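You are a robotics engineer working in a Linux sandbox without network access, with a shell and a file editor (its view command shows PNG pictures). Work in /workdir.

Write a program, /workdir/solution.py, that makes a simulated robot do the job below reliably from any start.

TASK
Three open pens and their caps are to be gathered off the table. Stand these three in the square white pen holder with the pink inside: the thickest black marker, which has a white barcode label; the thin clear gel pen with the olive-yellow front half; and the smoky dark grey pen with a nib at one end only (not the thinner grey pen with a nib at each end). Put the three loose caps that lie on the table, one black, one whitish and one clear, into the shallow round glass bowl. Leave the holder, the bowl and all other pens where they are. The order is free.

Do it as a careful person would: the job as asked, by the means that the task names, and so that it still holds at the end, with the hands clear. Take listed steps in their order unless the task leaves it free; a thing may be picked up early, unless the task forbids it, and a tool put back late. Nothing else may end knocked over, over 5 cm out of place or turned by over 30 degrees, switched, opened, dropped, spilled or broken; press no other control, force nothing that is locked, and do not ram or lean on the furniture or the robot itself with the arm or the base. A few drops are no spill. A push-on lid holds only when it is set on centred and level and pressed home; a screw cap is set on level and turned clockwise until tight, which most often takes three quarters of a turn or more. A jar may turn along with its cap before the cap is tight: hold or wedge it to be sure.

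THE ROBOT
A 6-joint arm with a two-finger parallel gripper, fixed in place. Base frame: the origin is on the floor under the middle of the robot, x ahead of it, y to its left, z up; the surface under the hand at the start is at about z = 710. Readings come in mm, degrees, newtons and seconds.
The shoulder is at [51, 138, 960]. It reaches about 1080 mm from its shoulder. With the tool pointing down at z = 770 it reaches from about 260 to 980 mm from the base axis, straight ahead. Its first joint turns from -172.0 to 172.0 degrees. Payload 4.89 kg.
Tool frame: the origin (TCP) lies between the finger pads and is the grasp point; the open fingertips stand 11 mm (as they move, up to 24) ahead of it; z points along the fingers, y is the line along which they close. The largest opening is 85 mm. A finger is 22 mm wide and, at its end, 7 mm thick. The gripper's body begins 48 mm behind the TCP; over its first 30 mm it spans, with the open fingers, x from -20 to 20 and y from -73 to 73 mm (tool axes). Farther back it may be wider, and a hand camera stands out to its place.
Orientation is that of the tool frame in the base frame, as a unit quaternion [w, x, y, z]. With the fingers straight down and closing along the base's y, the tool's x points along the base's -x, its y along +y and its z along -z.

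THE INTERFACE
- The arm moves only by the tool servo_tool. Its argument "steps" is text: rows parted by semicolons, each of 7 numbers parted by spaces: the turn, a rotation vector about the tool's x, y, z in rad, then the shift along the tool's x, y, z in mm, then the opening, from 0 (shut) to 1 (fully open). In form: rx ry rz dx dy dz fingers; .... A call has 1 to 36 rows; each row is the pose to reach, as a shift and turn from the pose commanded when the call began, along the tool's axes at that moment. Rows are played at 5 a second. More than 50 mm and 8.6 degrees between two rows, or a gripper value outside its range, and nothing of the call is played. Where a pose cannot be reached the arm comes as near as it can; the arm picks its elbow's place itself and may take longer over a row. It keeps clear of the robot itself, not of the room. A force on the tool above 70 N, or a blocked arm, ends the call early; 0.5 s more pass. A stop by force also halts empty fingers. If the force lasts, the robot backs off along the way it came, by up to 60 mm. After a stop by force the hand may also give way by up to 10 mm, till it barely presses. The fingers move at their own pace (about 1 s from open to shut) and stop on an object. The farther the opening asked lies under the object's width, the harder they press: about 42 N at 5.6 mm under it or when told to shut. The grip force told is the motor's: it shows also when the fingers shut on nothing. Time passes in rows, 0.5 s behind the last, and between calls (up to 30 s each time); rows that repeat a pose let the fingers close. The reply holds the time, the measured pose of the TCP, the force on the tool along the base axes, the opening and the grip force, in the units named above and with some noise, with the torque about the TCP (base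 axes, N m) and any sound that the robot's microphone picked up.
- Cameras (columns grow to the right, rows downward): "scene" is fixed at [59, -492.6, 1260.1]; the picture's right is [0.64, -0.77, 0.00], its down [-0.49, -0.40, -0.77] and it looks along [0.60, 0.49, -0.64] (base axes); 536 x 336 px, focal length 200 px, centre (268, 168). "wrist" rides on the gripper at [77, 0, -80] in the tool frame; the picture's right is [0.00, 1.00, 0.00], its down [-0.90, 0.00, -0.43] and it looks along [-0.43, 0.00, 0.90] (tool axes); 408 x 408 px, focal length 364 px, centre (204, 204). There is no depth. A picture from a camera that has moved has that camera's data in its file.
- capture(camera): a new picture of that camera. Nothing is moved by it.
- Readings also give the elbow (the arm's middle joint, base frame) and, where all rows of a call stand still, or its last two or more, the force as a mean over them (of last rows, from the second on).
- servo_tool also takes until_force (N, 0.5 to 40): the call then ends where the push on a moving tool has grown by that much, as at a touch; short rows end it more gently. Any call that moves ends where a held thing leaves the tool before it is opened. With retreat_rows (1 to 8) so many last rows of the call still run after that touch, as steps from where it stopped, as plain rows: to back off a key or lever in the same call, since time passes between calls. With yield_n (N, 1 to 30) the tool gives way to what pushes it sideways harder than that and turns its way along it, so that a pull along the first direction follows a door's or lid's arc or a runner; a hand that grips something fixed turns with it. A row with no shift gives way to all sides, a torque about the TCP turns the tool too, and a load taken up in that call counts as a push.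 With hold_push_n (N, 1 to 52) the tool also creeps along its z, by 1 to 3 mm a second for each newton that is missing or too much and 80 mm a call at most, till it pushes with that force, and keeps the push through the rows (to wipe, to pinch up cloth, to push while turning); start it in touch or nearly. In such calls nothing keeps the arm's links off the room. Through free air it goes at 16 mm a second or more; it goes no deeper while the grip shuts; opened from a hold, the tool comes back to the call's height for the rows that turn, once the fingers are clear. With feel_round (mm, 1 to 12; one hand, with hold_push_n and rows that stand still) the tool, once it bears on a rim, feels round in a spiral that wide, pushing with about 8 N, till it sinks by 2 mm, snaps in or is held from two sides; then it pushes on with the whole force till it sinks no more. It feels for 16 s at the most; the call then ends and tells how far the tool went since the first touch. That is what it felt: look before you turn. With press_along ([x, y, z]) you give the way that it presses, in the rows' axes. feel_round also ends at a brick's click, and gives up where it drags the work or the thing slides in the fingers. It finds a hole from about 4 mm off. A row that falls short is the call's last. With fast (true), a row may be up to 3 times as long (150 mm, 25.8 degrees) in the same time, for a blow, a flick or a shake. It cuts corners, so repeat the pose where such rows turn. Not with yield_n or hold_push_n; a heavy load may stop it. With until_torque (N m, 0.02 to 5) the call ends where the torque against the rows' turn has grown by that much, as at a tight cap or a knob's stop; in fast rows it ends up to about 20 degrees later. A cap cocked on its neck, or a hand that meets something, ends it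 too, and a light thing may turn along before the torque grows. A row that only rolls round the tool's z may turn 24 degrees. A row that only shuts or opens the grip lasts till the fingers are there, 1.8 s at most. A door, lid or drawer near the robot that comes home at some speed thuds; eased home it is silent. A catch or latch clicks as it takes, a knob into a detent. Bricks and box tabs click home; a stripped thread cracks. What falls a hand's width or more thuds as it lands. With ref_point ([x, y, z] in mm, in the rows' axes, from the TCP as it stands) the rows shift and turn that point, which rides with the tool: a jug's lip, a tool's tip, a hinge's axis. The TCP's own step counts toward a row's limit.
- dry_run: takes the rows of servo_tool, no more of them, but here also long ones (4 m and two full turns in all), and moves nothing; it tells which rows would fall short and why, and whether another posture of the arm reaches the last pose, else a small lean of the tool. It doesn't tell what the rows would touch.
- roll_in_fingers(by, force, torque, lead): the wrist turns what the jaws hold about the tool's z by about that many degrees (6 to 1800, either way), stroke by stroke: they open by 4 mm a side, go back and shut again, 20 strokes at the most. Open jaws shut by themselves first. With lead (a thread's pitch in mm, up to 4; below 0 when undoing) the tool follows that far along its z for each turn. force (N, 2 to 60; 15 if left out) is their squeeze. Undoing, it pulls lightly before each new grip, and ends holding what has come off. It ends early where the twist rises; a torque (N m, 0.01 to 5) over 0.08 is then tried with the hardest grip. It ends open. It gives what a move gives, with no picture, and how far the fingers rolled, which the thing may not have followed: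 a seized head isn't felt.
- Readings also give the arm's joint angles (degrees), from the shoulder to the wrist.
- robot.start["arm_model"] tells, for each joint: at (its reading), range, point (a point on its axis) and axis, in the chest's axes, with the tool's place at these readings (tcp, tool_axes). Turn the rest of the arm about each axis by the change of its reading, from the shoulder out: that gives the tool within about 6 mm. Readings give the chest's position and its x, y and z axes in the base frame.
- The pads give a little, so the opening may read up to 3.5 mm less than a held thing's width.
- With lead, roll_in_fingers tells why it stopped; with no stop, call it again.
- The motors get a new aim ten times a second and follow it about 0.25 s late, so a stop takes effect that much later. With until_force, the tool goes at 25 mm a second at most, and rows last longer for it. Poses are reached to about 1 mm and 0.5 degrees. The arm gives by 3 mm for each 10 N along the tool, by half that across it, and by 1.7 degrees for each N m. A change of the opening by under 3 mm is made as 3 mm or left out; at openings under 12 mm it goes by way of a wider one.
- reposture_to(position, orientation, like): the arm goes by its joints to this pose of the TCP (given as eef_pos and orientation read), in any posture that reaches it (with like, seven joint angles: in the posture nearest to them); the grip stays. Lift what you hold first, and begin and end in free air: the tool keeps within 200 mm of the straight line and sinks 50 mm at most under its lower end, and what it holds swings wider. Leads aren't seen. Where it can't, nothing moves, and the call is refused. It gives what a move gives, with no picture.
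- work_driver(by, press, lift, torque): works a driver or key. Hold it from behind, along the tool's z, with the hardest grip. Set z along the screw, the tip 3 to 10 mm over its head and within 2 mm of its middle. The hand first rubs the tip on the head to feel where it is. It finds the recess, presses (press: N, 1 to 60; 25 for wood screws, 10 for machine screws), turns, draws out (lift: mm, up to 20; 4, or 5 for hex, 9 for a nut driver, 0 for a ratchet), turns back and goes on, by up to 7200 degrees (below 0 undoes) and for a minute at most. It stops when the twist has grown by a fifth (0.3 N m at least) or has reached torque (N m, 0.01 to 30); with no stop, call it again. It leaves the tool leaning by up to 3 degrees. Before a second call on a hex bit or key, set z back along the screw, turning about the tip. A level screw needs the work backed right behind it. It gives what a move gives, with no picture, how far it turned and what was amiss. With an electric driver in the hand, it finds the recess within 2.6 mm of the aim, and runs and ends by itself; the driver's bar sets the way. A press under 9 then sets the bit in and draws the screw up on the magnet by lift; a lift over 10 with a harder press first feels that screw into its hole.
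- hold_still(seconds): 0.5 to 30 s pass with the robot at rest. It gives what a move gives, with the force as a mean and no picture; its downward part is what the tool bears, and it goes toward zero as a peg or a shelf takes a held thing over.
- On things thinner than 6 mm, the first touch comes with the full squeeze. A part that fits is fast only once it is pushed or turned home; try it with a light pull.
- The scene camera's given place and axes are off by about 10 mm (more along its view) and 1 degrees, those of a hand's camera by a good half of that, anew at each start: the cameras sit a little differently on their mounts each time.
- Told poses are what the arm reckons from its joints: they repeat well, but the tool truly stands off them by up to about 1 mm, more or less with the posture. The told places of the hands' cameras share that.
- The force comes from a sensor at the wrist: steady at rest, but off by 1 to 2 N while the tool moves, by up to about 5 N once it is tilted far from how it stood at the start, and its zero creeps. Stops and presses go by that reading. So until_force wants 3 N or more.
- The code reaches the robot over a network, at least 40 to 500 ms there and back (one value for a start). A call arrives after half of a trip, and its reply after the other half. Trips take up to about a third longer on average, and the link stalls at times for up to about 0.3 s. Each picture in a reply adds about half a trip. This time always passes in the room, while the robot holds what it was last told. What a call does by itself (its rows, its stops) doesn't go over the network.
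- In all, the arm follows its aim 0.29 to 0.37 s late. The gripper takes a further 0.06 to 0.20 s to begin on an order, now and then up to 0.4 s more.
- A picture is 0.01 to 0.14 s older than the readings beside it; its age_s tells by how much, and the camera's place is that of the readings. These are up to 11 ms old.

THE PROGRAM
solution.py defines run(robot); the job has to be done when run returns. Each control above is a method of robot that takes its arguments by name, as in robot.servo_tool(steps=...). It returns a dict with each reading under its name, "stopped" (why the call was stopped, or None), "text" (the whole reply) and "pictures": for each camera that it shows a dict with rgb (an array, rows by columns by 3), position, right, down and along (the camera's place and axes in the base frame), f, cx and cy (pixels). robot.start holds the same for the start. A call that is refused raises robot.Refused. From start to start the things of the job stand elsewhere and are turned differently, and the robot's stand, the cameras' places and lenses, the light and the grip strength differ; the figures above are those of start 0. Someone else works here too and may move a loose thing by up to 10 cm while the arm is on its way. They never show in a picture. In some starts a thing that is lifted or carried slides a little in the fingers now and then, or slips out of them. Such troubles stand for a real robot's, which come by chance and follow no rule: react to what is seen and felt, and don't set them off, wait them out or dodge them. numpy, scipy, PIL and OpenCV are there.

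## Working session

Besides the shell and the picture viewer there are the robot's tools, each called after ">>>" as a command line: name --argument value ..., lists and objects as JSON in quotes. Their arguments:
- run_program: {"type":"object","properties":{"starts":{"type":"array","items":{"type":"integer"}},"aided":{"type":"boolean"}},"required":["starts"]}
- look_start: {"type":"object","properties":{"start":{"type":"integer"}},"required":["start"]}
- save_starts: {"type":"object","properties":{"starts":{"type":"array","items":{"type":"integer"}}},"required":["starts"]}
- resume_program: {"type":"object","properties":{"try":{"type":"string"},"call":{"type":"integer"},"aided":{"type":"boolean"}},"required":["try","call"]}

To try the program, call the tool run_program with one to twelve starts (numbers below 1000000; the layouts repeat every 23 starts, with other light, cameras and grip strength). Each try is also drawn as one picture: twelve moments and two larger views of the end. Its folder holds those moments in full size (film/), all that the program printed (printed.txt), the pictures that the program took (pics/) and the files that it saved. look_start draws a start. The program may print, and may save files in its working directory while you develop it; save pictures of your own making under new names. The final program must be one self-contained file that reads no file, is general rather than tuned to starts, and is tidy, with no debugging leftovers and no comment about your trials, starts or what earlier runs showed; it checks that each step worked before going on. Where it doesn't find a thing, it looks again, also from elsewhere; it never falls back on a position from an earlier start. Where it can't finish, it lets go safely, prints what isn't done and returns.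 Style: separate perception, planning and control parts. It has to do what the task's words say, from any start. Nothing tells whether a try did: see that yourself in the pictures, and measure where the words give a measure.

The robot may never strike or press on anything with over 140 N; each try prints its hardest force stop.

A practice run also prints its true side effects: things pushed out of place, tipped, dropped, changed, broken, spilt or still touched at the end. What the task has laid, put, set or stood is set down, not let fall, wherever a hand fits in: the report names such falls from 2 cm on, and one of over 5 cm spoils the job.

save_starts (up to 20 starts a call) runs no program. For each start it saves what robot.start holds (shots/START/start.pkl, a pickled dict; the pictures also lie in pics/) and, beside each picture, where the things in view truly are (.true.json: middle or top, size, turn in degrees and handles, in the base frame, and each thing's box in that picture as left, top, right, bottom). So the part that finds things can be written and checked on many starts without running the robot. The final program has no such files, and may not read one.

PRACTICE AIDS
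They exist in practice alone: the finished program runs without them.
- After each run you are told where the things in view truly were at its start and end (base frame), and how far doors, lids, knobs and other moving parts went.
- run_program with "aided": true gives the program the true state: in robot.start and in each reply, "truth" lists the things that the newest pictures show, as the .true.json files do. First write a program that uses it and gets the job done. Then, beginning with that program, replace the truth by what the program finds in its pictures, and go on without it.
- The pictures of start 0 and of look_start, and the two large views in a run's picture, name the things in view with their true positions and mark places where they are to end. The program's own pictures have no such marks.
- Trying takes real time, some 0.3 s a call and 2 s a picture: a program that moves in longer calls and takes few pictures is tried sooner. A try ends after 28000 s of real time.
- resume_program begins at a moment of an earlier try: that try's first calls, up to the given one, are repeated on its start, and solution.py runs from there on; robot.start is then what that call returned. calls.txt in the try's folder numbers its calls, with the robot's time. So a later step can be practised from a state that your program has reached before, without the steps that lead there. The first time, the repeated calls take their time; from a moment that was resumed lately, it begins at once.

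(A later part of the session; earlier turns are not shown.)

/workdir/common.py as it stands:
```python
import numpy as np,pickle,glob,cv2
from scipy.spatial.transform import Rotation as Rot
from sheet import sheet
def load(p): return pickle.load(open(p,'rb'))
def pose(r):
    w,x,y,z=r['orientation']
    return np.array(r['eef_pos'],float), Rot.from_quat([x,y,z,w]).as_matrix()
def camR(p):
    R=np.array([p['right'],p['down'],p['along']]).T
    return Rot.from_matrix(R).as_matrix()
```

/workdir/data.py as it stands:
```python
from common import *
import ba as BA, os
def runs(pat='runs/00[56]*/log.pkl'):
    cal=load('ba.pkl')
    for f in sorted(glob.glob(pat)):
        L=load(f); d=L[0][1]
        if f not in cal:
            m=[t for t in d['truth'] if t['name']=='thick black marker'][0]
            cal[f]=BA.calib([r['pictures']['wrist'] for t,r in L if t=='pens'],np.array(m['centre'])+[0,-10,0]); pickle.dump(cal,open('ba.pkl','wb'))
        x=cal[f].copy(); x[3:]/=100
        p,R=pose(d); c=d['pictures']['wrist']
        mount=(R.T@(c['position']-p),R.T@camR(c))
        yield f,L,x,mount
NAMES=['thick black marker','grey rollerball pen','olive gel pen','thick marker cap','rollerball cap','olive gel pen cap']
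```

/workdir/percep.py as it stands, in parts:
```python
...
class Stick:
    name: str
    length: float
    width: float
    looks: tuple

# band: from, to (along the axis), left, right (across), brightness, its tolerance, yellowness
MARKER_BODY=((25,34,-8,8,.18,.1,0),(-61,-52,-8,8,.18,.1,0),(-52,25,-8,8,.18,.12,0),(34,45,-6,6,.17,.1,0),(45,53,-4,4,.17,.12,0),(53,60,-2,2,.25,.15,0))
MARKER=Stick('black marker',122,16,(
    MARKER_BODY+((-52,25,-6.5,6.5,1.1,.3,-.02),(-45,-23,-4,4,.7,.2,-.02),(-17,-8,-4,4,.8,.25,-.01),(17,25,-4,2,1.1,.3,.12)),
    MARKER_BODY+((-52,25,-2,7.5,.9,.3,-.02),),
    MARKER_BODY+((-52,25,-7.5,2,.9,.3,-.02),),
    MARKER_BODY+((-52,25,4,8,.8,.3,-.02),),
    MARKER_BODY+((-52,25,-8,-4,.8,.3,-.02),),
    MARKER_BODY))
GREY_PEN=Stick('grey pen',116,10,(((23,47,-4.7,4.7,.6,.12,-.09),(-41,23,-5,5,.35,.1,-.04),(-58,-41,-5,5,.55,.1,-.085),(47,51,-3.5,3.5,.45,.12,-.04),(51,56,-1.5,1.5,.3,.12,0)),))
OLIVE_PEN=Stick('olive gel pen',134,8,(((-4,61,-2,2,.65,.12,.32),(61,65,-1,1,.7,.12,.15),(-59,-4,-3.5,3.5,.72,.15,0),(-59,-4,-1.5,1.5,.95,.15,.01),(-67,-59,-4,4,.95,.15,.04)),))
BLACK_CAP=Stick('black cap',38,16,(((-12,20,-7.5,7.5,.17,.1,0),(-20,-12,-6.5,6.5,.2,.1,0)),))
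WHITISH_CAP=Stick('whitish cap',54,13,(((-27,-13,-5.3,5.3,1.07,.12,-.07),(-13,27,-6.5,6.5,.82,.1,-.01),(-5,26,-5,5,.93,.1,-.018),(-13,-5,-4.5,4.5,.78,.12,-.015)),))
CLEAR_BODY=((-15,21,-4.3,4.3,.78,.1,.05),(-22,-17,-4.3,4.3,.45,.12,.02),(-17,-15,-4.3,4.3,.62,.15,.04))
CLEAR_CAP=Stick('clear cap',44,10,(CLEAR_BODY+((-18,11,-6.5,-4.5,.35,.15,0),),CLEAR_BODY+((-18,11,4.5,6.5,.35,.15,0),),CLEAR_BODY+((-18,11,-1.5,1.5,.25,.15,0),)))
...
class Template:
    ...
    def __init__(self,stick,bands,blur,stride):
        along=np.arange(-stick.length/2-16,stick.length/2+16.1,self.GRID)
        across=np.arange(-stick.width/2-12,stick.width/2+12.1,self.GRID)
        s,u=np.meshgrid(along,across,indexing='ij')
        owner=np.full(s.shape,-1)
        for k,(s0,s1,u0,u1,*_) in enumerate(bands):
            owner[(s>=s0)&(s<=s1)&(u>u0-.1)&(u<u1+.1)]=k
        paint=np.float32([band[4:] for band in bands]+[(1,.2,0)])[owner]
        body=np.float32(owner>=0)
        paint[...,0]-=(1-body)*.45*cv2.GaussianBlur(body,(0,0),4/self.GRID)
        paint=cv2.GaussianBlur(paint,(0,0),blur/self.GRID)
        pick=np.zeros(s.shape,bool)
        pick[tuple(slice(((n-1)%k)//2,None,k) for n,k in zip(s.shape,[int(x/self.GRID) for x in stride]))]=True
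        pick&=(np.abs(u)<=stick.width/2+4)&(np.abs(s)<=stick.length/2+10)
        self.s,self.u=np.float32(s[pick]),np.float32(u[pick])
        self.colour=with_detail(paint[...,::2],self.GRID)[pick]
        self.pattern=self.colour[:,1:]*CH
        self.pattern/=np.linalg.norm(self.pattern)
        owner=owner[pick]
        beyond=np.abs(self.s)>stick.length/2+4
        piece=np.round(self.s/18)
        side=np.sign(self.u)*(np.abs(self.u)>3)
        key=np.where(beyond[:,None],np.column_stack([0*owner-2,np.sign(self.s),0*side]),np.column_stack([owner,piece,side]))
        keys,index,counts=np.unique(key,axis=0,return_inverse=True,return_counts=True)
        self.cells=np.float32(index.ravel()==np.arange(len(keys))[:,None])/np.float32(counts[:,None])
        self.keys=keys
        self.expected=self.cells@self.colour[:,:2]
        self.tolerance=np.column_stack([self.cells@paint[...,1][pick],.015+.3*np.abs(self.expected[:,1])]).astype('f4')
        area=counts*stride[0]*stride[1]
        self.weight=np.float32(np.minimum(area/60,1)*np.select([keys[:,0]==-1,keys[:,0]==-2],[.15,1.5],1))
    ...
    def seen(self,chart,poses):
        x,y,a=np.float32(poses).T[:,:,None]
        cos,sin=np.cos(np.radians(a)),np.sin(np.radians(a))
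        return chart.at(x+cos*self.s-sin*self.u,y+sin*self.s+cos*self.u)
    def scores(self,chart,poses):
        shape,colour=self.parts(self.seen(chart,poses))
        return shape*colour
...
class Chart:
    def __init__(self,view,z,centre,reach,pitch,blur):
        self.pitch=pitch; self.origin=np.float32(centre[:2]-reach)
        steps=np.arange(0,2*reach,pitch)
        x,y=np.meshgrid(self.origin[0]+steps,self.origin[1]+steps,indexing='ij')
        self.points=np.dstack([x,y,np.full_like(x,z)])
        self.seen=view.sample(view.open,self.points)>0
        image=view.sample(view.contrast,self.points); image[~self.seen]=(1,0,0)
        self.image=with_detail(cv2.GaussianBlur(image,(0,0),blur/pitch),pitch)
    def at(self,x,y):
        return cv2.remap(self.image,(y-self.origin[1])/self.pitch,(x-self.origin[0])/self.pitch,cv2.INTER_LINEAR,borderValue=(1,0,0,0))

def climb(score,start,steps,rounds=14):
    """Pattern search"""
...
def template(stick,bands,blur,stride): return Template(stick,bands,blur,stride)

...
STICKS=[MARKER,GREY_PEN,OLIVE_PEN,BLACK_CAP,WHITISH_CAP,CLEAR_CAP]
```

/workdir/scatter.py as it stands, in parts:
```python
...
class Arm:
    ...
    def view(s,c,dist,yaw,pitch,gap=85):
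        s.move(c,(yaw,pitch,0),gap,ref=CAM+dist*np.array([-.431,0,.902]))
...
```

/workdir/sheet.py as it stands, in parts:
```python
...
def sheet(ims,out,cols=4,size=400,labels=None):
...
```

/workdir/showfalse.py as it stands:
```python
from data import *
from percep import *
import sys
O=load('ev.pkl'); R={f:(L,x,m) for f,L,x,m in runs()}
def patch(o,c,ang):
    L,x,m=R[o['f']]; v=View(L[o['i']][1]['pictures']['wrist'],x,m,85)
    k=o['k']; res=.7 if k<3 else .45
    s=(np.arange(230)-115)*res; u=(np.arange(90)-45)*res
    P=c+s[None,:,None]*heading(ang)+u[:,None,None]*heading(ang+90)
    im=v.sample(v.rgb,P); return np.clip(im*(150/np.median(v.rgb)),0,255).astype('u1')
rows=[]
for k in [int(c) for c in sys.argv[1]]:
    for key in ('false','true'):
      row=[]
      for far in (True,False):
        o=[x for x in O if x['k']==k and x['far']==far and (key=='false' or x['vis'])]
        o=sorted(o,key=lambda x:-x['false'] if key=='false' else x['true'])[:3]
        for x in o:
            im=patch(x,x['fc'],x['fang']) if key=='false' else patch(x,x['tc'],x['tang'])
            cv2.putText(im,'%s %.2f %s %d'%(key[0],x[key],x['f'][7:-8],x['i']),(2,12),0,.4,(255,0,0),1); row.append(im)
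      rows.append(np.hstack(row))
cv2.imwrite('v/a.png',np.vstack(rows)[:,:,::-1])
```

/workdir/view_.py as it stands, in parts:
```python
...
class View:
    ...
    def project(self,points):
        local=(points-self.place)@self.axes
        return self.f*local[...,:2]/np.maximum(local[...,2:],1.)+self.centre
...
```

```bash
cd /workdir && sed -i 's/self.pitch=pitch; self.origin/self.pitch=float(pitch); self.origin/' percep.py && rm -f pos.pkl; export OMP_NUM_THREADS=1 OPENBLAS_NUM_THREADS=1; time python3 resid.py 012345
```

```text
black marker 59 score/shape/colour pct [0.19 0.29 0.41 0.63 0.3  0.48] [28  8 12  3  7  1]
   (0, -2, 0, 0) 118 L -0.06/-0.08 sd 0.09 tol 0.20 | Y -0.000/-0.001 sd 0.004 tol 0.015
   (0, -1, 0, 1) 826 L -0.27/-0.19 sd 0.22 tol 0.19 | Y -0.001/-0.002 sd 0.015 tol 0.015
   (0, 0, 0, 0) 118 L 0.23/0.21 sd 0.23 tol 0.13 | Y 0.000/-0.008 sd 0.017 tol 0.018
   (0, 0, 0, 1) 236 L 0.12/0.12 sd 0.19 tol 0.13 | Y 0.004/-0.001 sd 0.020 tol 0.016
   (0, 1, 0, 0) 59 L 0.08/0.03 sd 0.06 tol 0.11 | Y -0.010/-0.008 sd 0.006 tol 0.015
   (0, 1, 0, 1) 118 L 0.09/0.01 sd 0.10 tol 0.12 | Y -0.006/-0.005 sd 0.007 tol 0.015
   (0, 2, 0, 0) 135 L 0.03/-0.01 sd 0.12 tol 0.15 | Y -0.004/-0.002 sd 0.009 tol 0.016
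   (0, 2, 0, 1) 536 L 0.01/0.02 sd 0.18 tol 0.17 | Y 0.001/-0.003 sd 0.022 tol 0.016
   (0, 3, 0, 0) 59 L 0.01/0.03 sd 0.03 tol 0.10 | Y 0.004/0.002 sd 0.007 tol 0.015
   (0, 3, 0, 1) 118 L -0.02/-0.01 sd 0.08 tol 0.12 | Y 0.005/0.000 sd 0.007 tol 0.015
   (0, 4, 0, 0) 118 L 0.05/0.06 sd 0.05 tol 0.12 | Y 0.002/-0.000 sd 0.007 tol 0.015
   (0, 4, 0, 1) 118 L 0.02/0.03 sd 0.16 tol 0.15 | Y 0.001/-0.004 sd 0.008 tol 0.015
   (0, 5, 0, 0) 59 L 0.13/0.16 sd 0.11 tol 0.16 | Y 0.001/-0.003 sd 0.005 tol 0.015
   (0, 6, 0, 0) 112 L 0.05/0.13 sd 0.06 tol 0.29 | Y -0.001/-0.010 sd 0.014 tol 0.020
   (0, 6, 0, 1) 280 L -0.00/0.13 sd 0.13 tol 0.27 | Y 0.004/-0.009 sd 0.028 tol 0.020
   (0, 7, 0, 0) 56 L -0.07/-0.04 sd 0.04 tol 0.21 | Y 0.004/-0.004 sd 0.006 tol 0.021
   (0, 7, 0, 1) 56 L -0.08/-0.01 sd 0.17 tol 0.23 | Y 0.003/-0.007 sd 0.008 tol 0.021
   (0, 8, 0, 0) 56 L 0.07/0.09 sd 0.11 tol 0.26 | Y 0.000/-0.010 sd 0.008 tol 0.018
   (0, 8, 0, 1) 56 L 0.10/0.18 sd 0.12 tol 0.27 | Y -0.001/-0.014 sd 0.011 tol 0.019
   (0, 9, 0, 0) 28 L 0.10/0.13 sd 0.07 tol 0.29 | Y 0.012/0.011 sd 0.019 tol 0.045
   (0, 9, 0, 1) 28 L 0.09/0.20 sd 0.08 tol 0.29 | Y 0.133/0.062 sd 0.044 tol 0.036
   (1, 6, 0, 0) 40 L 0.22/9.00 sd 0.07 tol 0.29 | Y 0.012/9.000 sd 0.050 tol 0.021
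   (1, 6, 0, 1) 40 L 0.16/9.00 sd 0.17 tol 0.29 | Y 0.014/9.000 sd 0.055 tol 0.021
   (2, 6, 0, 0) 60 L -0.02/0.13 sd 0.12 tol 0.28 | Y -0.003/-0.013 sd 0.009 tol 0.020
   (2, 6, 0, 1) 60 L 0.16/0.20 sd 0.19 tol 0.29 | Y 0.006/-0.003 sd 0.024 tol 0.020
   (3, 6, 0, 1) 15 L -0.01/0.01 sd 0.04 tol 0.27 | Y 0.022/0.016 sd 0.020 tol 0.020
   (4, 6, 0, 1) 35 L -0.07/-0.02 sd 0.10 tol 0.27 | Y 0.004/0.008 sd 0.007 tol 0.020
grey pen 60 score/shape/colour pct [0.25 0.64 0.51 0.74 0.44 0.9 ] [60]
   (0, -2, 0, 0) 120 L 0.02/-0.00 sd 0.07 tol 0.20 | Y 0.001/0.001 sd 0.006 tol 0.015
   (0, -1, 0, 0) 60 L 0.00/0.02 sd 0.05 tol 0.19 | Y -0.002/-0.001 sd 0.003 tol 0.015
   (0, -1, 0, 1) 840 L -0.08/-0.04 sd 0.12 tol 0.19 | Y -0.006/-0.002 sd 0.010 tol 0.016
   (0, 0, 0, 0) 180 L 0.02/-0.03 sd 0.06 tol 0.12 | Y 0.013/0.020 sd 0.011 tol 0.039
   (0, 0, 0, 1) 120 L -0.02/-0.03 sd 0.08 tol 0.14 | Y 0.025/0.021 sd 0.016 tol 0.035
   (0, 1, 0, 0) 240 L 0.06/0.02 sd 0.05 tol 0.10 | Y -0.000/0.002 sd 0.008 tol 0.027
   (0, 1, 0, 1) 480 L 0.06/0.04 sd 0.09 tol 0.12 | Y 0.002/0.001 sd 0.011 tol 0.025
   (0, 2, 0, 0) 120 L 0.02/-0.01 sd 0.04 tol 0.10 | Y 0.010/0.014 sd 0.015 tol 0.040
   (0, 2, 0, 1) 240 L -0.02/-0.04 sd 0.07 tol 0.12 | Y 0.023/0.017 sd 0.018 tol 0.034
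   (0, 3, 0, 0) 60 L 0.02/0.01 sd 0.05 tol 0.13 | Y 0.010/0.010 sd 0.006 tol 0.025
   (0, 4, 0, 0) 60 L -0.01/-0.03 sd 0.08 tol 0.14 | Y 0.002/0.004 sd 0.007 tol 0.017
olive gel pen 62 score/shape/colour pct [0.5  0.83 0.82 0.91 0.56 0.91] [62]
   (0, -2, 0, 0) 124 L -0.00/0.00 sd 0.05 tol 0.20 | Y -0.000/-0.005 sd 0.015 tol 0.015
   (0, -1, 0, 0) 62 L -0.01/0.00 sd 0.05 tol 0.20 | Y 0.002/-0.001 sd 0.005 tol 0.018
   (0, -1, 0, 1) 1116 L -0.09/-0.04 sd 0.10 tol 0.20 | Y 0.008/0.006 sd 0.009 tol 0.016
   (0, 0, 0, 0) 248 L -0.01/-0.01 sd 0.04 tol 0.14 | Y 0.014/-0.008 sd 0.032 tol 0.091
   (0, 1, 0, 0) 62 L -0.03/-0.04 sd 0.05 tol 0.15 | Y 0.012/-0.005 sd 0.027 tol 0.042
   (0, 2, 0, 0) 248 L -0.02/0.01 sd 0.06 tol 0.16 | Y 0.015/0.012 sd 0.006 tol 0.017
   (0, 2, 0, 1) 222 L -0.05/9.00 sd 0.09 tol 0.17 | Y 0.013/9.000 sd 0.010 tol 0.015
   (0, 3, 0, 0) 248 L -0.01/0.05 sd 0.07 tol 0.15 | Y 0.006/0.006 sd 0.008 tol 0.019
   (0, 4, 0, 0) 124 L -0.04/-0.03 sd 0.05 tol 0.15 | Y -0.006/-0.007 sd 0.007 tol 0.026
black cap 41 score/shape/colour pct [0.42 0.62 0.5  0.69 0.68 0.92] [41]
   (0, -2, 0, 0) 82 L -0.05/-0.04 sd 0.07 tol 0.20 | Y 0.003/-0.000 sd 0.006 tol 0.015
   (0, -1, 0, 1) 246 L -0.16/-0.04 sd 0.12 tol 0.19 | Y -0.000/-0.002 sd 0.007 tol 0.015
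   (0, 0, 0, 0) 123 L 0.02/0.05 sd 0.05 tol 0.10 | Y 0.004/0.001 sd 0.007 tol 0.015
   (0, 0, 0, 1) 246 L 0.05/0.02 sd 0.06 tol 0.11 | Y 0.002/0.001 sd 0.007 tol 0.015
   (0, 1, 0, 0) 41 L 0.07/0.03 sd 0.08 tol 0.11 | Y -0.002/0.001 sd 0.007 tol 0.015
   (0, 1, 0, 1) 82 L 0.08/0.04 sd 0.08 tol 0.12 | Y -0.001/0.001 sd 0.007 tol 0.015
whitish cap 43 score/shape/colour pct [0.25 0.52 0.37 0.55 0.68 0.94] [43]
   (0, -2, 0, 0) 86 L 0.00/0.01 sd 0.03 tol 0.20 | Y 0.001/0.000 sd 0.004 tol 0.015
   (0, -1, 0, 1) 258 L -0.01/-0.00 sd 0.10 tol 0.19 | Y 0.002/0.003 sd 0.005 tol 0.016
   (0, 0, 0, 0) 43 L -0.04/-0.03 sd 0.05 tol 0.12 | Y 0.012/0.012 sd 0.011 tol 0.035
   (0, 0, 0, 1) 86 L -0.15/-0.12 sd 0.06 tol 0.14 | Y 0.023/0.015 sd 0.013 tol 0.031
   (0, 1, 0, 1) 258 L -0.03/-0.02 sd 0.09 tol 0.13 | Y 0.002/0.003 sd 0.007 tol 0.018
   (0, 2, 0, 0) 86 L -0.03/-0.03 sd 0.05 tol 0.10 | Y 0.003/0.004 sd 0.007 tol 0.020
   (0, 2, 0, 1) 172 L -0.03/-0.04 sd 0.07 tol 0.10 | Y 0.004/0.005 sd 0.007 tol 0.020
   (0, 3, 0, 0) 86 L -0.02/-0.02 sd 0.07 tol 0.12 | Y 0.000/0.000 sd 0.010 tol 0.021
   (0, 3, 0, 1) 172 L -0.05/-0.05 sd 0.09 tol 0.12 | Y -0.001/0.003 sd 0.010 tol 0.020
clear cap 35 score/shape/colour pct [0.61 0.82 0.69 0.83 0.92 0.99] [30  4  1]
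   (0, -2, 0, 0) 70 L -0.01/-0.00 sd 0.02 tol 0.20 | Y -0.000/-0.001 sd 0.003 tol 0.015
   (0, -1, 0, 1) 210 L 0.01/0.05 sd 0.07 tol 0.19 | Y -0.000/0.001 sd 0.005 tol 0.016
   (0, 0, 0, 0) 105 L 0.01/0.02 sd 0.05 tol 0.11 | Y -0.007/-0.002 sd 0.008 tol 0.029
   (0, 0, 0, 1) 140 L 0.02/0.04 sd 0.07 tol 0.13 | Y -0.014/-0.003 sd 0.011 tol 0.024
   (0, 1, 0, 0) 35 L -0.01/0.02 sd 0.06 tol 0.13 | Y -0.001/0.001 sd 0.008 tol 0.021
   (0, 2, 0, 0) 35 L -0.03/0.04 sd 0.07 tol 0.14 | Y -0.012/0.001 sd 0.011 tol 0.026
   (0, 3, 0, 1) 60 L -0.01/-0.01 sd 0.06 tol 0.15 | Y -0.002/0.005 sd 0.008 tol 0.017
   (1, 3, 0, 1) 8 L -0.07/-0.05 sd 0.07 tol 0.15 | Y 0.006/0.003 sd 0.004 tol 0.018
   (2, 3, 0, 0) 2 L -0.01/9.00 sd 0.02 tol 0.14 | Y 0.000/9.000 sd 0.000 tol 0.018
real	0m22.725s
user	0m22.997s
sys	0m1.519s
```

```bash
cd /workdir && python3 - <<'EOF'
s=open('percep.py').read()
s=s.replace("    looks: tuple\n","    looks: tuple\n    opaque: bool=False\n")
s=s.replace("    MARKER_BODY))","    MARKER_BODY),True)")
s=s.replace("(-52,25,-6.5,6.5,1.1,.3,-.02),(-45,-23,-4,4,.7,.2,-.02),(-17,-8,-4,4,.8,.25,-.01),(17,25,-4,2,1.1,.3,.12))","(-52,25,-6.5,6.5,1.15,.3,-.02),(-45,-23,-4,4,.65,.2,-.02),(-17,-8,-4,4,.85,.25,-.01),(17,25,-6,1,1.2,.3,.16))")
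s=s.replace("(-52,25,-2,7.5,.9,.3","(-52,25,-2,7.5,1.,.3").replace("(-52,25,-7.5,2,.9,.3","(-52,25,-7.5,2,1.,.3")
s=s.replace("(53,60,-2,2,.25,.15,0)","(53,60,-1.5,1.5,.25,.15,0)")
s=s.replace("(23,47,-4.7,4.7,.6,.12,-.09),(-41,23,-5,5,.35,.1,-.04),(-58,-41,-5,5,.55,.1,-.085)","(23,47,-4.7,4.7,.6,.12,-.07),(-41,23,-5,5,.39,.1,-.04),(-58,-41,-5,5,.55,.1,-.07)")
s=s.replace("(-59,-4,-3.5,3.5,.72,.15,0),(-59,-4,-1.5,1.5,.95,.15,.01)","(-59,-4,-3.5,3.5,.7,.15,.012),(-59,-4,-1.5,1.5,.97,.15,.015)")
s=s.replace("(-12,20,-7.5,7.5,.17,.1,0),(-20,-12,-6.5,6.5,.2,.1,0)","(-12,20,-7.5,7.5,.2,.1,0),(-20,-12,-6,6,.22,.12,0)")
s=s.replace("((-27,-13,-5.3,5.3,1.07,.12,-.07),(-13,27,-6.5,6.5,.82,.1,-.01),(-5,26,-5,5,.93,.1,-.018),(-13,-5,-4.5,4.5,.78,.12,-.015))","((-21,-13,-4.7,4.7,.97,.1,-.07),(-27,-21,-5,5,1.07,.1,-.04),(-13,27,-6.5,6.5,.79,.1,-.01),(-5,26,-5,5,.9,.1,-.015),(-13,-5,-4.5,4.5,.76,.12,-.015))")
s=s.replace("(-15,21,-4.3,4.3,.78,.1,.05)","(-15,21,-4.3,4.3,.8,.1,.045)")
s=s.replace("        self.colour=with_detail","        radius=body.sum(1,keepdims=True)*self.GRID/2\n        self.rise=np.float32(np.sqrt(np.maximum(radius**2-u**2,0))[pick]*stick.opaque)\n        self.colour=with_detail")
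s=s.replace("        return chart.at(x+cos*self.s-sin*self.u,y+sin*self.s+cos*self.u)","        lean_x,lean_y=(x-chart.eye[0])/chart.eye[2],(y-chart.eye[1])/chart.eye[2]\n        return chart.at(x+cos*self.s-sin*self.u+lean_x*self.rise,y+sin*self.s+cos*self.u+lean_y*self.rise)")
s=s.replace("        steps=np.arange(0,2*reach","        self.eye=np.float32(view.place-(0,0,z))\n        steps=np.arange(0,2*reach")
s=s.replace("self.tolerance=np.column_stack([self.cells@paint[...,1][pick],.015+.3*np.abs(self.expected[:,1])]).astype('f4')","slack=self.cells@paint[...,1][pick]\n        self.tolerance=np.column_stack([slack,.12*slack+.25*np.abs(self.expected[:,1])]).astype('f4')")
s=s.replace("paint[...,0]-=(1-body)*.45*cv2.GaussianBlur(body,(0,0),4/self.GRID)","paint[...,0]-=(1-body)*(.8 if stick.opaque else .5)*cv2.GaussianBlur(body,(0,0),5/self.GRID)")
s=s.replace("(-20,-12,-6,6,.22,.12,0)),))","(-20,-12,-6,6,.22,.12,0)),),True)")
open('percep.py','w').write(s)
EOF
rm pos.pkl; export OMP_NUM_THREADS=1 OPENBLAS_NUM_THREADS=1; time python3 resid.py 04 | cut -c1-110;  time python3 evalstick.py 012345; python3 showfalse.py 012345
```

```text
black marker 59 score/shape/colour pct [0.22 0.47 0.48 0.7  0.43 0.67] [47  0  1  3  6  2]
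   (0, -2, 0, 0) 118 L -0.05/-0.05 sd 0.11 tol 0.20 | Y 0.000/-0.001 sd 0.004 tol 0.024
   (0, -1, 0, 0) 22 L 9.00/-0.05 sd 0.07 tol 0.19 | Y 9.000/-0.003 sd 0.005 tol 0.022
   (0, -1, 0, 1) 826 L -0.21/-0.15 sd 0.21 tol 0.19 | Y -0.001/-0.002 sd 0.010 tol 0.023
   (0, 0, 0, 0) 118 L 0.27/0.12 sd 0.21 tol 0.13 | Y -0.006/-0.016 sd 0.014 tol 0.020
   (0, 0, 0, 1) 236 L 0.15/0.09 sd 0.14 tol 0.14 | Y -0.007/-0.008 sd 0.011 tol 0.018
   (0, 1, 0, 0) 59 L 0.11/0.07 sd 0.05 tol 0.11 | Y -0.012/-0.010 sd 0.006 tol 0.014
   (0, 1, 0, 1) 118 L 0.11/0.09 sd 0.15 tol 0.12 | Y -0.004/-0.004 sd 0.007 tol 0.015
   (0, 2, 0, 0) 59 L 0.04/0.07 sd 0.07 tol 0.13 | Y -0.007/-0.005 sd 0.007 tol 0.016
   (0, 2, 0, 1) 556 L 0.00/-0.01 sd 0.19 tol 0.18 | Y -0.003/-0.006 sd 0.010 tol 0.022
   (0, 3, 0, 0) 59 L 0.01/0.05 sd 0.05 tol 0.10 | Y 0.004/-0.000 sd 0.006 tol 0.012
   (0, 3, 0, 1) 118 L -0.00/-0.01 sd 0.07 tol 0.12 | Y 0.006/0.001 sd 0.007 tol 0.014
   (0, 4, 0, 0) 118 L 0.06/0.05 sd 0.05 tol 0.12 | Y 0.002/-0.002 sd 0.006 tol 0.014
   (0, 4, 0, 1) 118 L 0.00/0.01 sd 0.12 tol 0.15 | Y 0.001/-0.003 sd 0.009 tol 0.018
   (0, 5, 0, 0) 59 L -0.01/-0.02 sd 0.09 tol 0.16 | Y 0.000/-0.001 sd 0.007 tol 0.020
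   (0, 6, 0, 0) 188 L 0.02/0.11 sd 0.07 tol 0.29 | Y -0.001/-0.008 sd 0.018 tol 0.039
   (0, 6, 0, 1) 470 L -0.05/0.11 sd 0.13 tol 0.27 | Y -0.001/-0.009 sd 0.018 tol 0.036
   (0, 7, 0, 0) 94 L -0.00/0.00 sd 0.06 tol 0.21 | Y 0.003/-0.001 sd 0.006 tol 0.030
   (0, 7, 0, 1) 94 L -0.02/-0.02 sd 0.19 tol 0.23 | Y 0.000/-0.004 sd 0.008 tol 0.033
   (0, 8, 0, 0) 94 L 0.04/0.08 sd 0.12 tol 0.26 | Y -0.002/-0.008 sd 0.008 tol 0.033
   (0, 8, 0, 1) 94 L 0.07/0.14 sd 0.11 tol 0.27 | Y -0.004/-0.012 sd 0.010 tol 0.035
   (0, 9, 0, 0) 47 L -0.03/0.08 sd 0.09 tol 0.30 | Y 0.031/-0.011 sd 0.024 tol 0.069
   (0, 9, 0, 1) 47 L -0.07/0.09 sd 0.09 tol 0.28 | Y 0.008/-0.018 sd 0.021 tol 0.066
   (2, 6, 0, 0) 5 L -0.11/9.00 sd 0.11 tol 0.29 | Y -0.004/9.000 sd 0.004 tol 0.039
   (2, 6, 0, 1) 5 L 0.06/9.00 sd 0.19 tol 0.29 | Y 0.001/9.000 sd 0.017 tol 0.039
   (3, 6, 0, 1) 15 L -0.03/0.03 sd 0.05 tol 0.27 | Y 0.021/0.016 sd 0.018 tol 0.036
   (4, 6, 0, 1) 30 L 0.03/-0.01 sd 0.13 tol 0.27 | Y 0.004/0.008 sd 0.007 tol 0.036
whitish cap 43 score/shape/colour pct [0.32 0.55 0.41 0.57 0.76 0.97] [43]
   (0, -2, 0, 0) 86 L 0.02/0.02 sd 0.03 tol 0.20 | Y 0.001/0.000 sd 0.004 tol 0.024
   (0, -1, 0, 1) 258 L 0.01/0.03 sd 0.10 tol 0.19 | Y 0.002/0.002 sd 0.005 tol 0.023
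   (0, 0, 0, 0) 43 L 0.03/0.03 sd 0.06 tol 0.10 | Y -0.001/-0.004 sd 0.011 tol 0.028
   (0, 0, 0, 1) 86 L -0.10/-0.08 sd 0.06 tol 0.13 | Y 0.009/0.000 sd 0.014 tol 0.027
   (0, 1, 0, 0) 43 L -0.00/0.00 sd 0.05 tol 0.11 | Y -0.002/0.001 sd 0.011 tol 0.023
   (0, 1, 0, 1) 86 L -0.08/-0.06 sd 0.06 tol 0.13 | Y 0.008/0.004 sd 0.011 tol 0.023
   (0, 2, 0, 1) 258 L -0.00/0.00 sd 0.09 tol 0.13 | Y 0.001/0.002 sd 0.007 tol 0.018
   (0, 3, 0, 0) 86 L -0.00/-0.00 sd 0.05 tol 0.10 | Y -0.000/0.001 sd 0.007 tol 0.016
   (0, 3, 0, 1) 172 L 0.00/-0.01 sd 0.07 tol 0.10 | Y 0.002/0.003 sd 0.007 tol 0.016
   (0, 4, 0, 0) 86 L 0.01/0.01 sd 0.07 tol 0.12 | Y -0.002/-0.001 sd 0.010 tol 0.019
   (0, 4, 0, 1) 172 L -0.02/-0.03 sd 0.08 tol 0.12 | Y -0.002/0.001 sd 0.010 tol 0.018
thick black marker far 22 true low [0.31 0.33 0.36 0.38 0.41] med 0.58 false top [0.24 0.19 0.19 0.19] err [-0.73  0.87 -0.36] [3.78 2.65 1.46] t 0.96 parts [0.7  0.83] [0.51 0.47 4.  ]
thick black marker near 37 true low [-1.    0.2   0.22  0.22  0.23] med 0.43 false top [0.2  0.19 0.19 0.19] err [-0.98 -0.03 -0.46] [1.43 1.16 1.22] t 0.87 parts [0.66 0.62] [0.49 0.4  4.  ]
grey rollerball pen far 23 true low [0.32 0.58 0.6  0.71 0.72] med 0.78 false top [0.16 0.14 0.14 0.11] err [-0.42  0.87 -0.04] [5.53 2.9  0.76] t 0.34 parts [0.8  0.97] [0.33 0.53 0.  ]
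grey rollerball pen near 37 true low [0.29 0.35 0.36 0.37 0.38] med 0.63 false top [0.13 0.06 0.04 0.04] err [ 0.03 -0.18 -0.23] [0.81 1.49 1.69] t 0.29 parts [0.71 0.87] [0.5  0.34 0.  ]
olive gel pen far 25 true low [-1.    0.78  0.79  0.81  0.84] med 0.92 false top [0.81 0.8  0.8  0.8 ] err [-1.03  0.8   0.31] [5.26 2.24 1.68] t 0.27 parts [0.93 0.99] [0.93 0.88 0.  ]
olive gel pen near 37 true low [0.72 0.8  0.81 0.83 0.85] med 0.89 false top [0.6  0.59 0.59 0.59] err [-0.67 -0.12 -0.03] [1.33 0.65 1.24] t 0.23 parts [0.93 0.96] [0.91 0.66 0.  ]
thick marker cap far 27 true low [0.53 0.55 0.57 0.58 0.58] med 0.65 false top [0.43 0.43 0.36 0.34] err [ 0.94  0.77 -0.17] [3.53 3.1  3.62] t 0.19 parts [0.69 0.97] [0.6  0.72 0.  ]
thick marker cap near 14 true low [0.44 0.45 0.46 0.46 0.47] med 0.49 false top [0.37 0.3  0.29 0.27] err [-0.12 -0.3   0.59] [2.18 1.71 4.14] t 0.15 parts [0.51 0.94] [0.73 0.5  0.  ]
rollerball cap far 30 true low [-1.    0.28  0.39  0.42  0.46] med 0.54 false top [0.47 0.45 0.45 0.42] err [ 0.94  0.6  -1.7 ] [4.2  3.46 7.1 ] t 0.20 parts [0.57 0.97] [0.6  0.79 0.  ]
rollerball cap near 14 true low [0.26 0.31 0.33 0.41 0.45] med 0.59 false top [0.28 0.28 0.28 0.27] err [ 0.16 -0.07 -1.84] [1.81 0.9  6.1 ] t 0.15 parts [0.61 0.97] [0.42 0.67 0.  ]
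olive gel pen cap far 22 true low [-1.   -1.    0.56  0.69  0.75] med 0.84 false top [0.54 0.52 0.5  0.48] err [0.21 0.17 0.78] [3.74 3.12 1.45] t 0.37 parts [0.84 1.  ] [0.6 0.9 0. ]
olive gel pen cap near 17 true low [0.19 0.22 0.35 0.72 0.73] med 0.79 false top [0.44 0.44 0.42 0.38] err [0.31 1.23 0.52] [3.43 1.96 2.55] t 0.28 parts [0.8  0.99] [0.52 0.85 1.  ]
real	0m19.029s
user	0m19.526s
sys	0m1.616s

real	3m13.692s
user	5m42.233s
sys	0m8.942s
```

View /workdir/v/a.png

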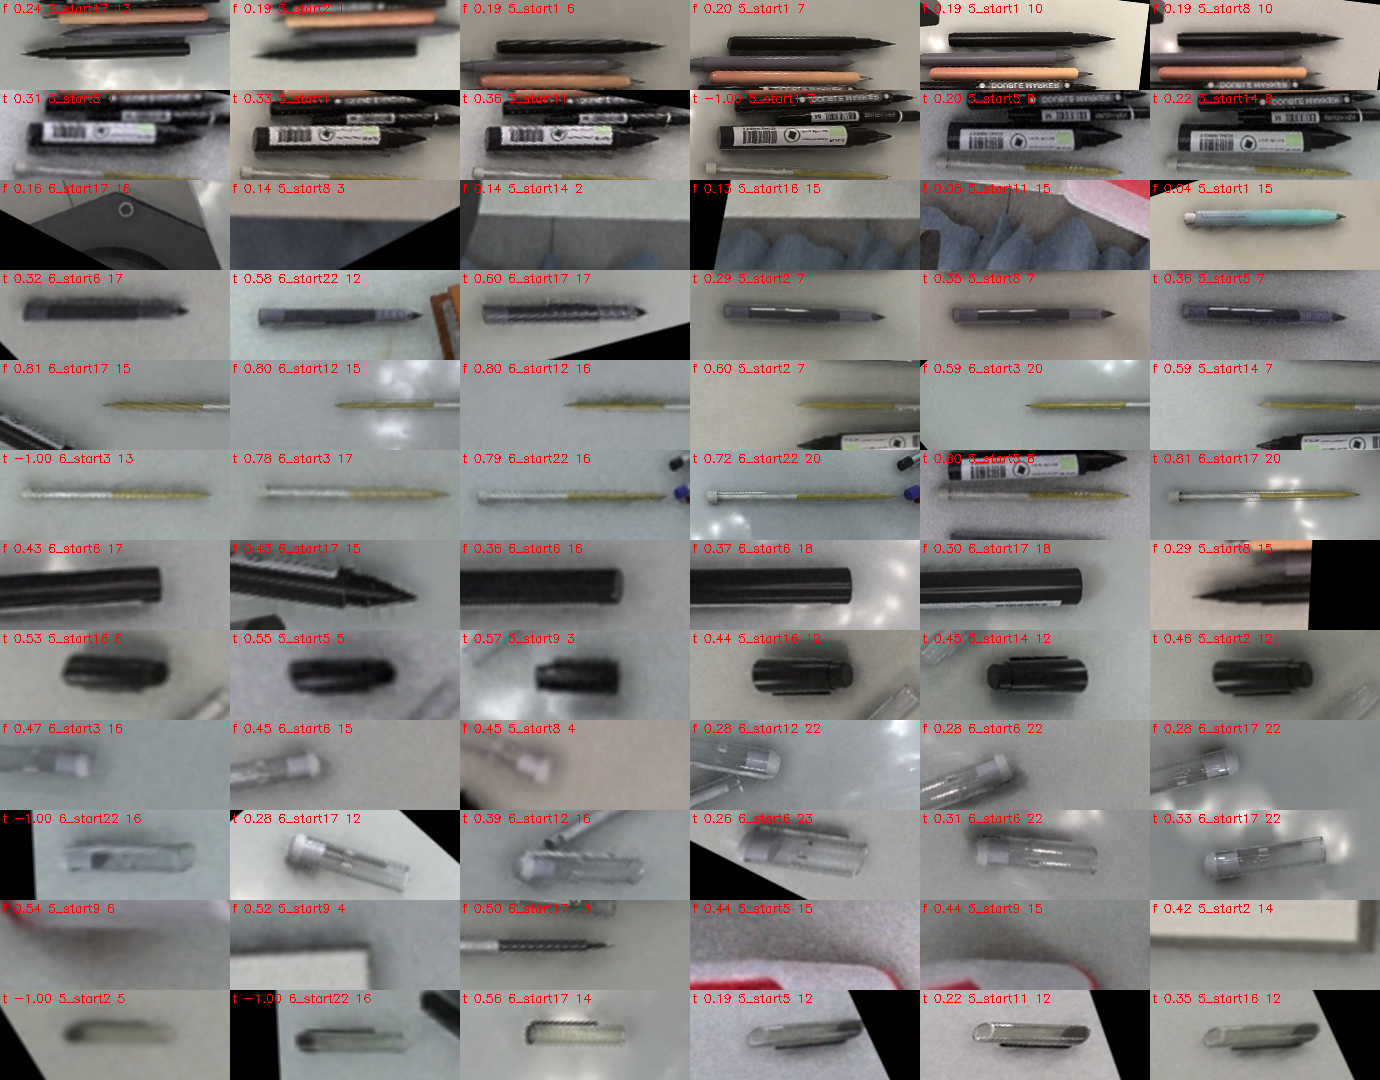

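```bash
cd /workdir && cat > med.py <<'EOF'
from data import *
from percep import *
POS=load('pos.pkl'); rows=[]
for k in (0,1,3,4,5):
    st=STICKS[k]; A=[]
    for kk,f,i,pixel,ch,c,yaw in POS:
        if kk!=k or pixel>.8: continue
        tp=template(st,st.looks[0],np.hypot(.6,pixel),(1.5,.5))
        val,p=max(((v,p) for a in (yaw,yaw+180) for p,v in [climb(lambda p:tp.scores(ch,p),(*c[:2],a),(1,1,1),8)]),key=lambda x:x[0])
        if '006' in f and k==0: continue
        t2=template(st,st.looks[0],.85,(.5,.5)); n=len(np.unique(t2.u))
        A.append(t2.seen(ch,p[None])[0])
    A=np.array(A); sh=lambda z:z.reshape(-1,n).T
    im=np.vstack([sh(np.median(A[...,0],0))*180,sh(t2.colour[:,0])*180]); im2=np.vstack([sh(np.median(A[...,1],0))*800+128,sh(t2.colour[:,1])*800+128])
    c=np.zeros((im.shape[0]+4,600)); c[:-4,:im.shape[1]]=im; c[:-4,300:300+im.shape[1]]=im2; rows.append(c)
    M=sh(np.median(A[...,0],0)); s=np.unique(t2.s); mid=M[n//2-3:n//2+4].mean(0)
    if k in (0,4): print(st.name,' '.join('%d:%.2f'%(a,b) for a,b in zip(s[::4],mid[::4])))
    if k in (1,3,4): print(' across',M[:,(s>-5)&(s<12)].mean(1)[::2].round(2))
cv2.imwrite('v/a.png',cv2.resize(np.clip(np.vstack(rows),0,255).astype('u1'),None,fx=2,fy=2))
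EOF
python3 med.py
```

```text
black marker -71:0.99 -69:0.98 -67:0.96 -65:0.91 -63:0.85 -61:0.44 -59:0.24 -57:0.24 -55:0.24 -53:0.59 -51:1.23 -49:1.24 -47:1.15 -45:0.62 -43:0.80 -41:0.66 -39:0.52 -37:0.60 -35:0.69 -33:0.78 -31:0.67 -29:0.69 -27:0.76 -25:0.61 -23:0.82 -21:1.24 -19:1.21 -17:0.93 -15:1.07 -13:0.43 -11:0.42 -9:1.02 -7:0.93 -5:1.22 -3:1.22 -1:1.22 1:1.22 3:1.22 5:1.20 7:1.23 9:1.23 11:1.23 13:1.24 15:1.17 17:1.15 19:1.14 21:1.14 23:1.15 25:1.18 27:0.50 29:0.21 31:0.21 33:0.17 35:0.17 37:0.17 39:0.18 41:0.17 43:0.17 45:0.20 47:0.19 49:0.22 51:0.25 53:0.30 55:0.28 57:0.35 59:0.46 61:0.68 63:0.91 65:0.93 67:0.94 69:0.95 71:0.95
 across [0.89 0.82 0.75 0.69 0.59 0.47 0.39 0.38 0.42 0.4  0.36 0.35 0.36 0.4
 0.45 0.54 0.66 0.73 0.8 ]
 across [0.72 0.63 0.57 0.54 0.42 0.31 0.28 0.22 0.2  0.18 0.17 0.17 0.16 0.16
 0.17 0.16 0.2  0.22 0.26 0.3  0.45 0.63 0.69 0.74 0.79]
whitish cap -37:1.00 -35:0.99 -33:0.97 -31:0.93 -29:0.90 -27:1.10 -25:1.17 -23:0.99 -21:0.95 -19:1.02 -17:1.08 -15:1.09 -13:0.89 -11:0.67 -9:0.70 -7:0.74 -5:0.79 -3:0.87 -1:0.91 1:0.91 3:0.87 5:0.86 7:0.88 9:0.88 11:0.90 13:0.90 15:0.91 17:0.91 19:0.92 21:0.92 23:0.93 25:0.92 27:0.90 29:0.88 31:0.92 33:0.96 35:0.99 37:1.00
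 across [0.87 0.83 0.79 0.76 0.74 0.75 0.79 0.83 0.84 0.84 0.86 0.9  0.92 0.93
 0.93 0.89 0.85 0.87 0.92 0.95 0.97 0.99]
```

View /workdir/v/a.png

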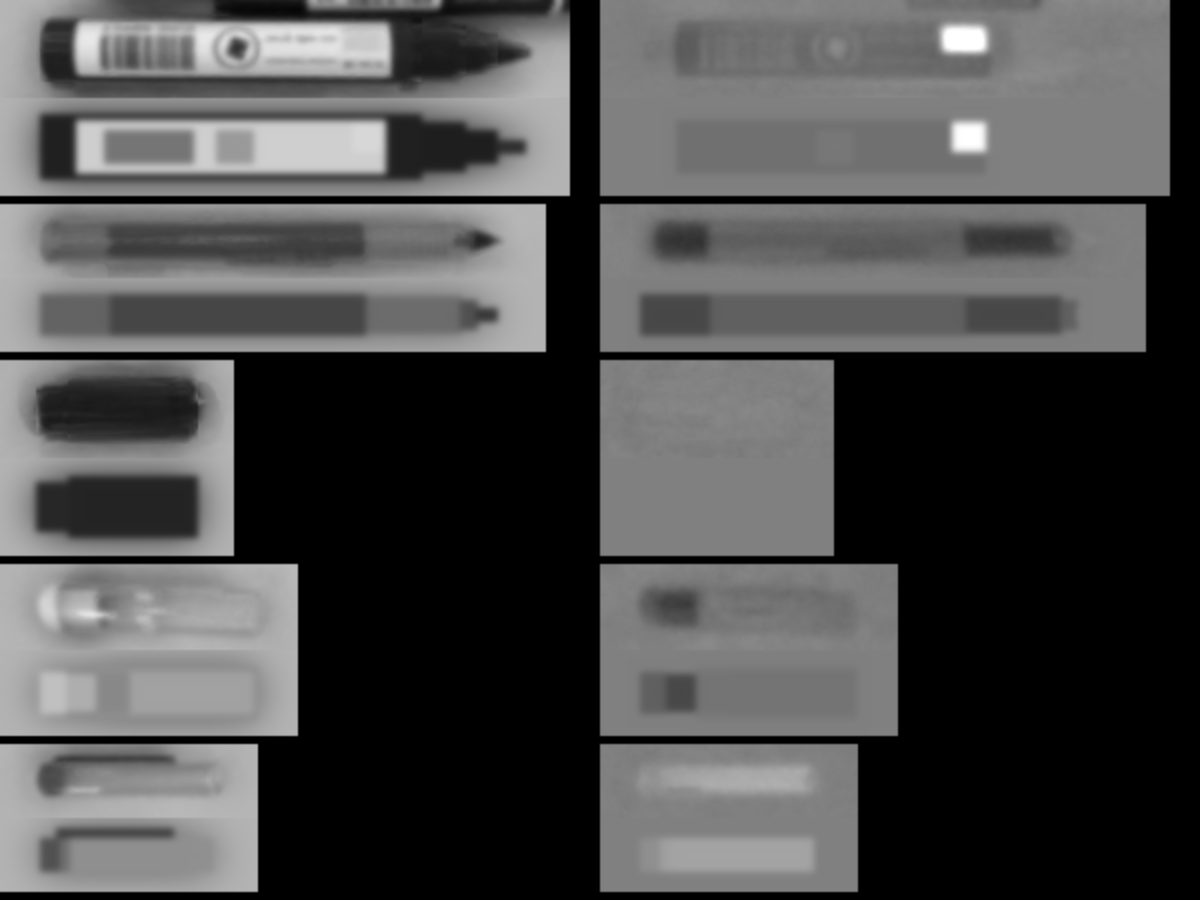

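```bash
cd /workdir && python3 - <<'EOF'
s=open('percep.py').read()
s=s.replace("(-52,25,","(-52.5,26.5,").replace("((25,34,-8,8,.18,.1,0),(-61,-52,-8,8,.18,.1,0)","((26.5,35,-8,8,.2,.12,0),(-61,-52,-8,8,.24,.14,-.01)").replace("(17,25,-6,1,1.2,.3,.16)","(14,25,-6.5,0,1.2,.3,.18)").replace("(34,45,-6,6","(35,45,-6,6").replace("(45,53,-4,4,.17","(45,53,-4,4,.2").replace("(-17,-8,-4,4,.85,.25,-.01)","(-15,-9,-3,3,.6,.3,-.01)")
open('percep.py','w').write(s)
EOF
cat > hb.py <<'EOF'
from data import *
from percep import *
ims=[]
for f,L,x,mount in list(runs())[:8:2]:
    T={t['name']:t for _,r in L for t in r['truth']}
    for name,tag in (('pen holder','holder'),('frosted glass bowl','bowl')):
        c=np.array(T[name]['centre'],float); got=[]
        for g,r in L:
            if g not in('survey',tag): continue
            v=View(r['pictures']['wrist'],x,mount,85); p=v.project(c)
            if min(p)>35 and max(p)<373: 
                h=int(v.f*90/np.linalg.norm(c-v.place)); got.append(np.clip(cv2.getRectSubPix(v.rgb,(2*h,2*h),tuple(p))*(150/np.median(v.rgb)),0,255).astype('u1'))
        got=(got[:2]+got[-1:]*3)[:3]; ims+=got
sheet(ims,'v/a.png',cols=6,size=240)
EOF
python3 hb.py
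```

```text
(no output)
```

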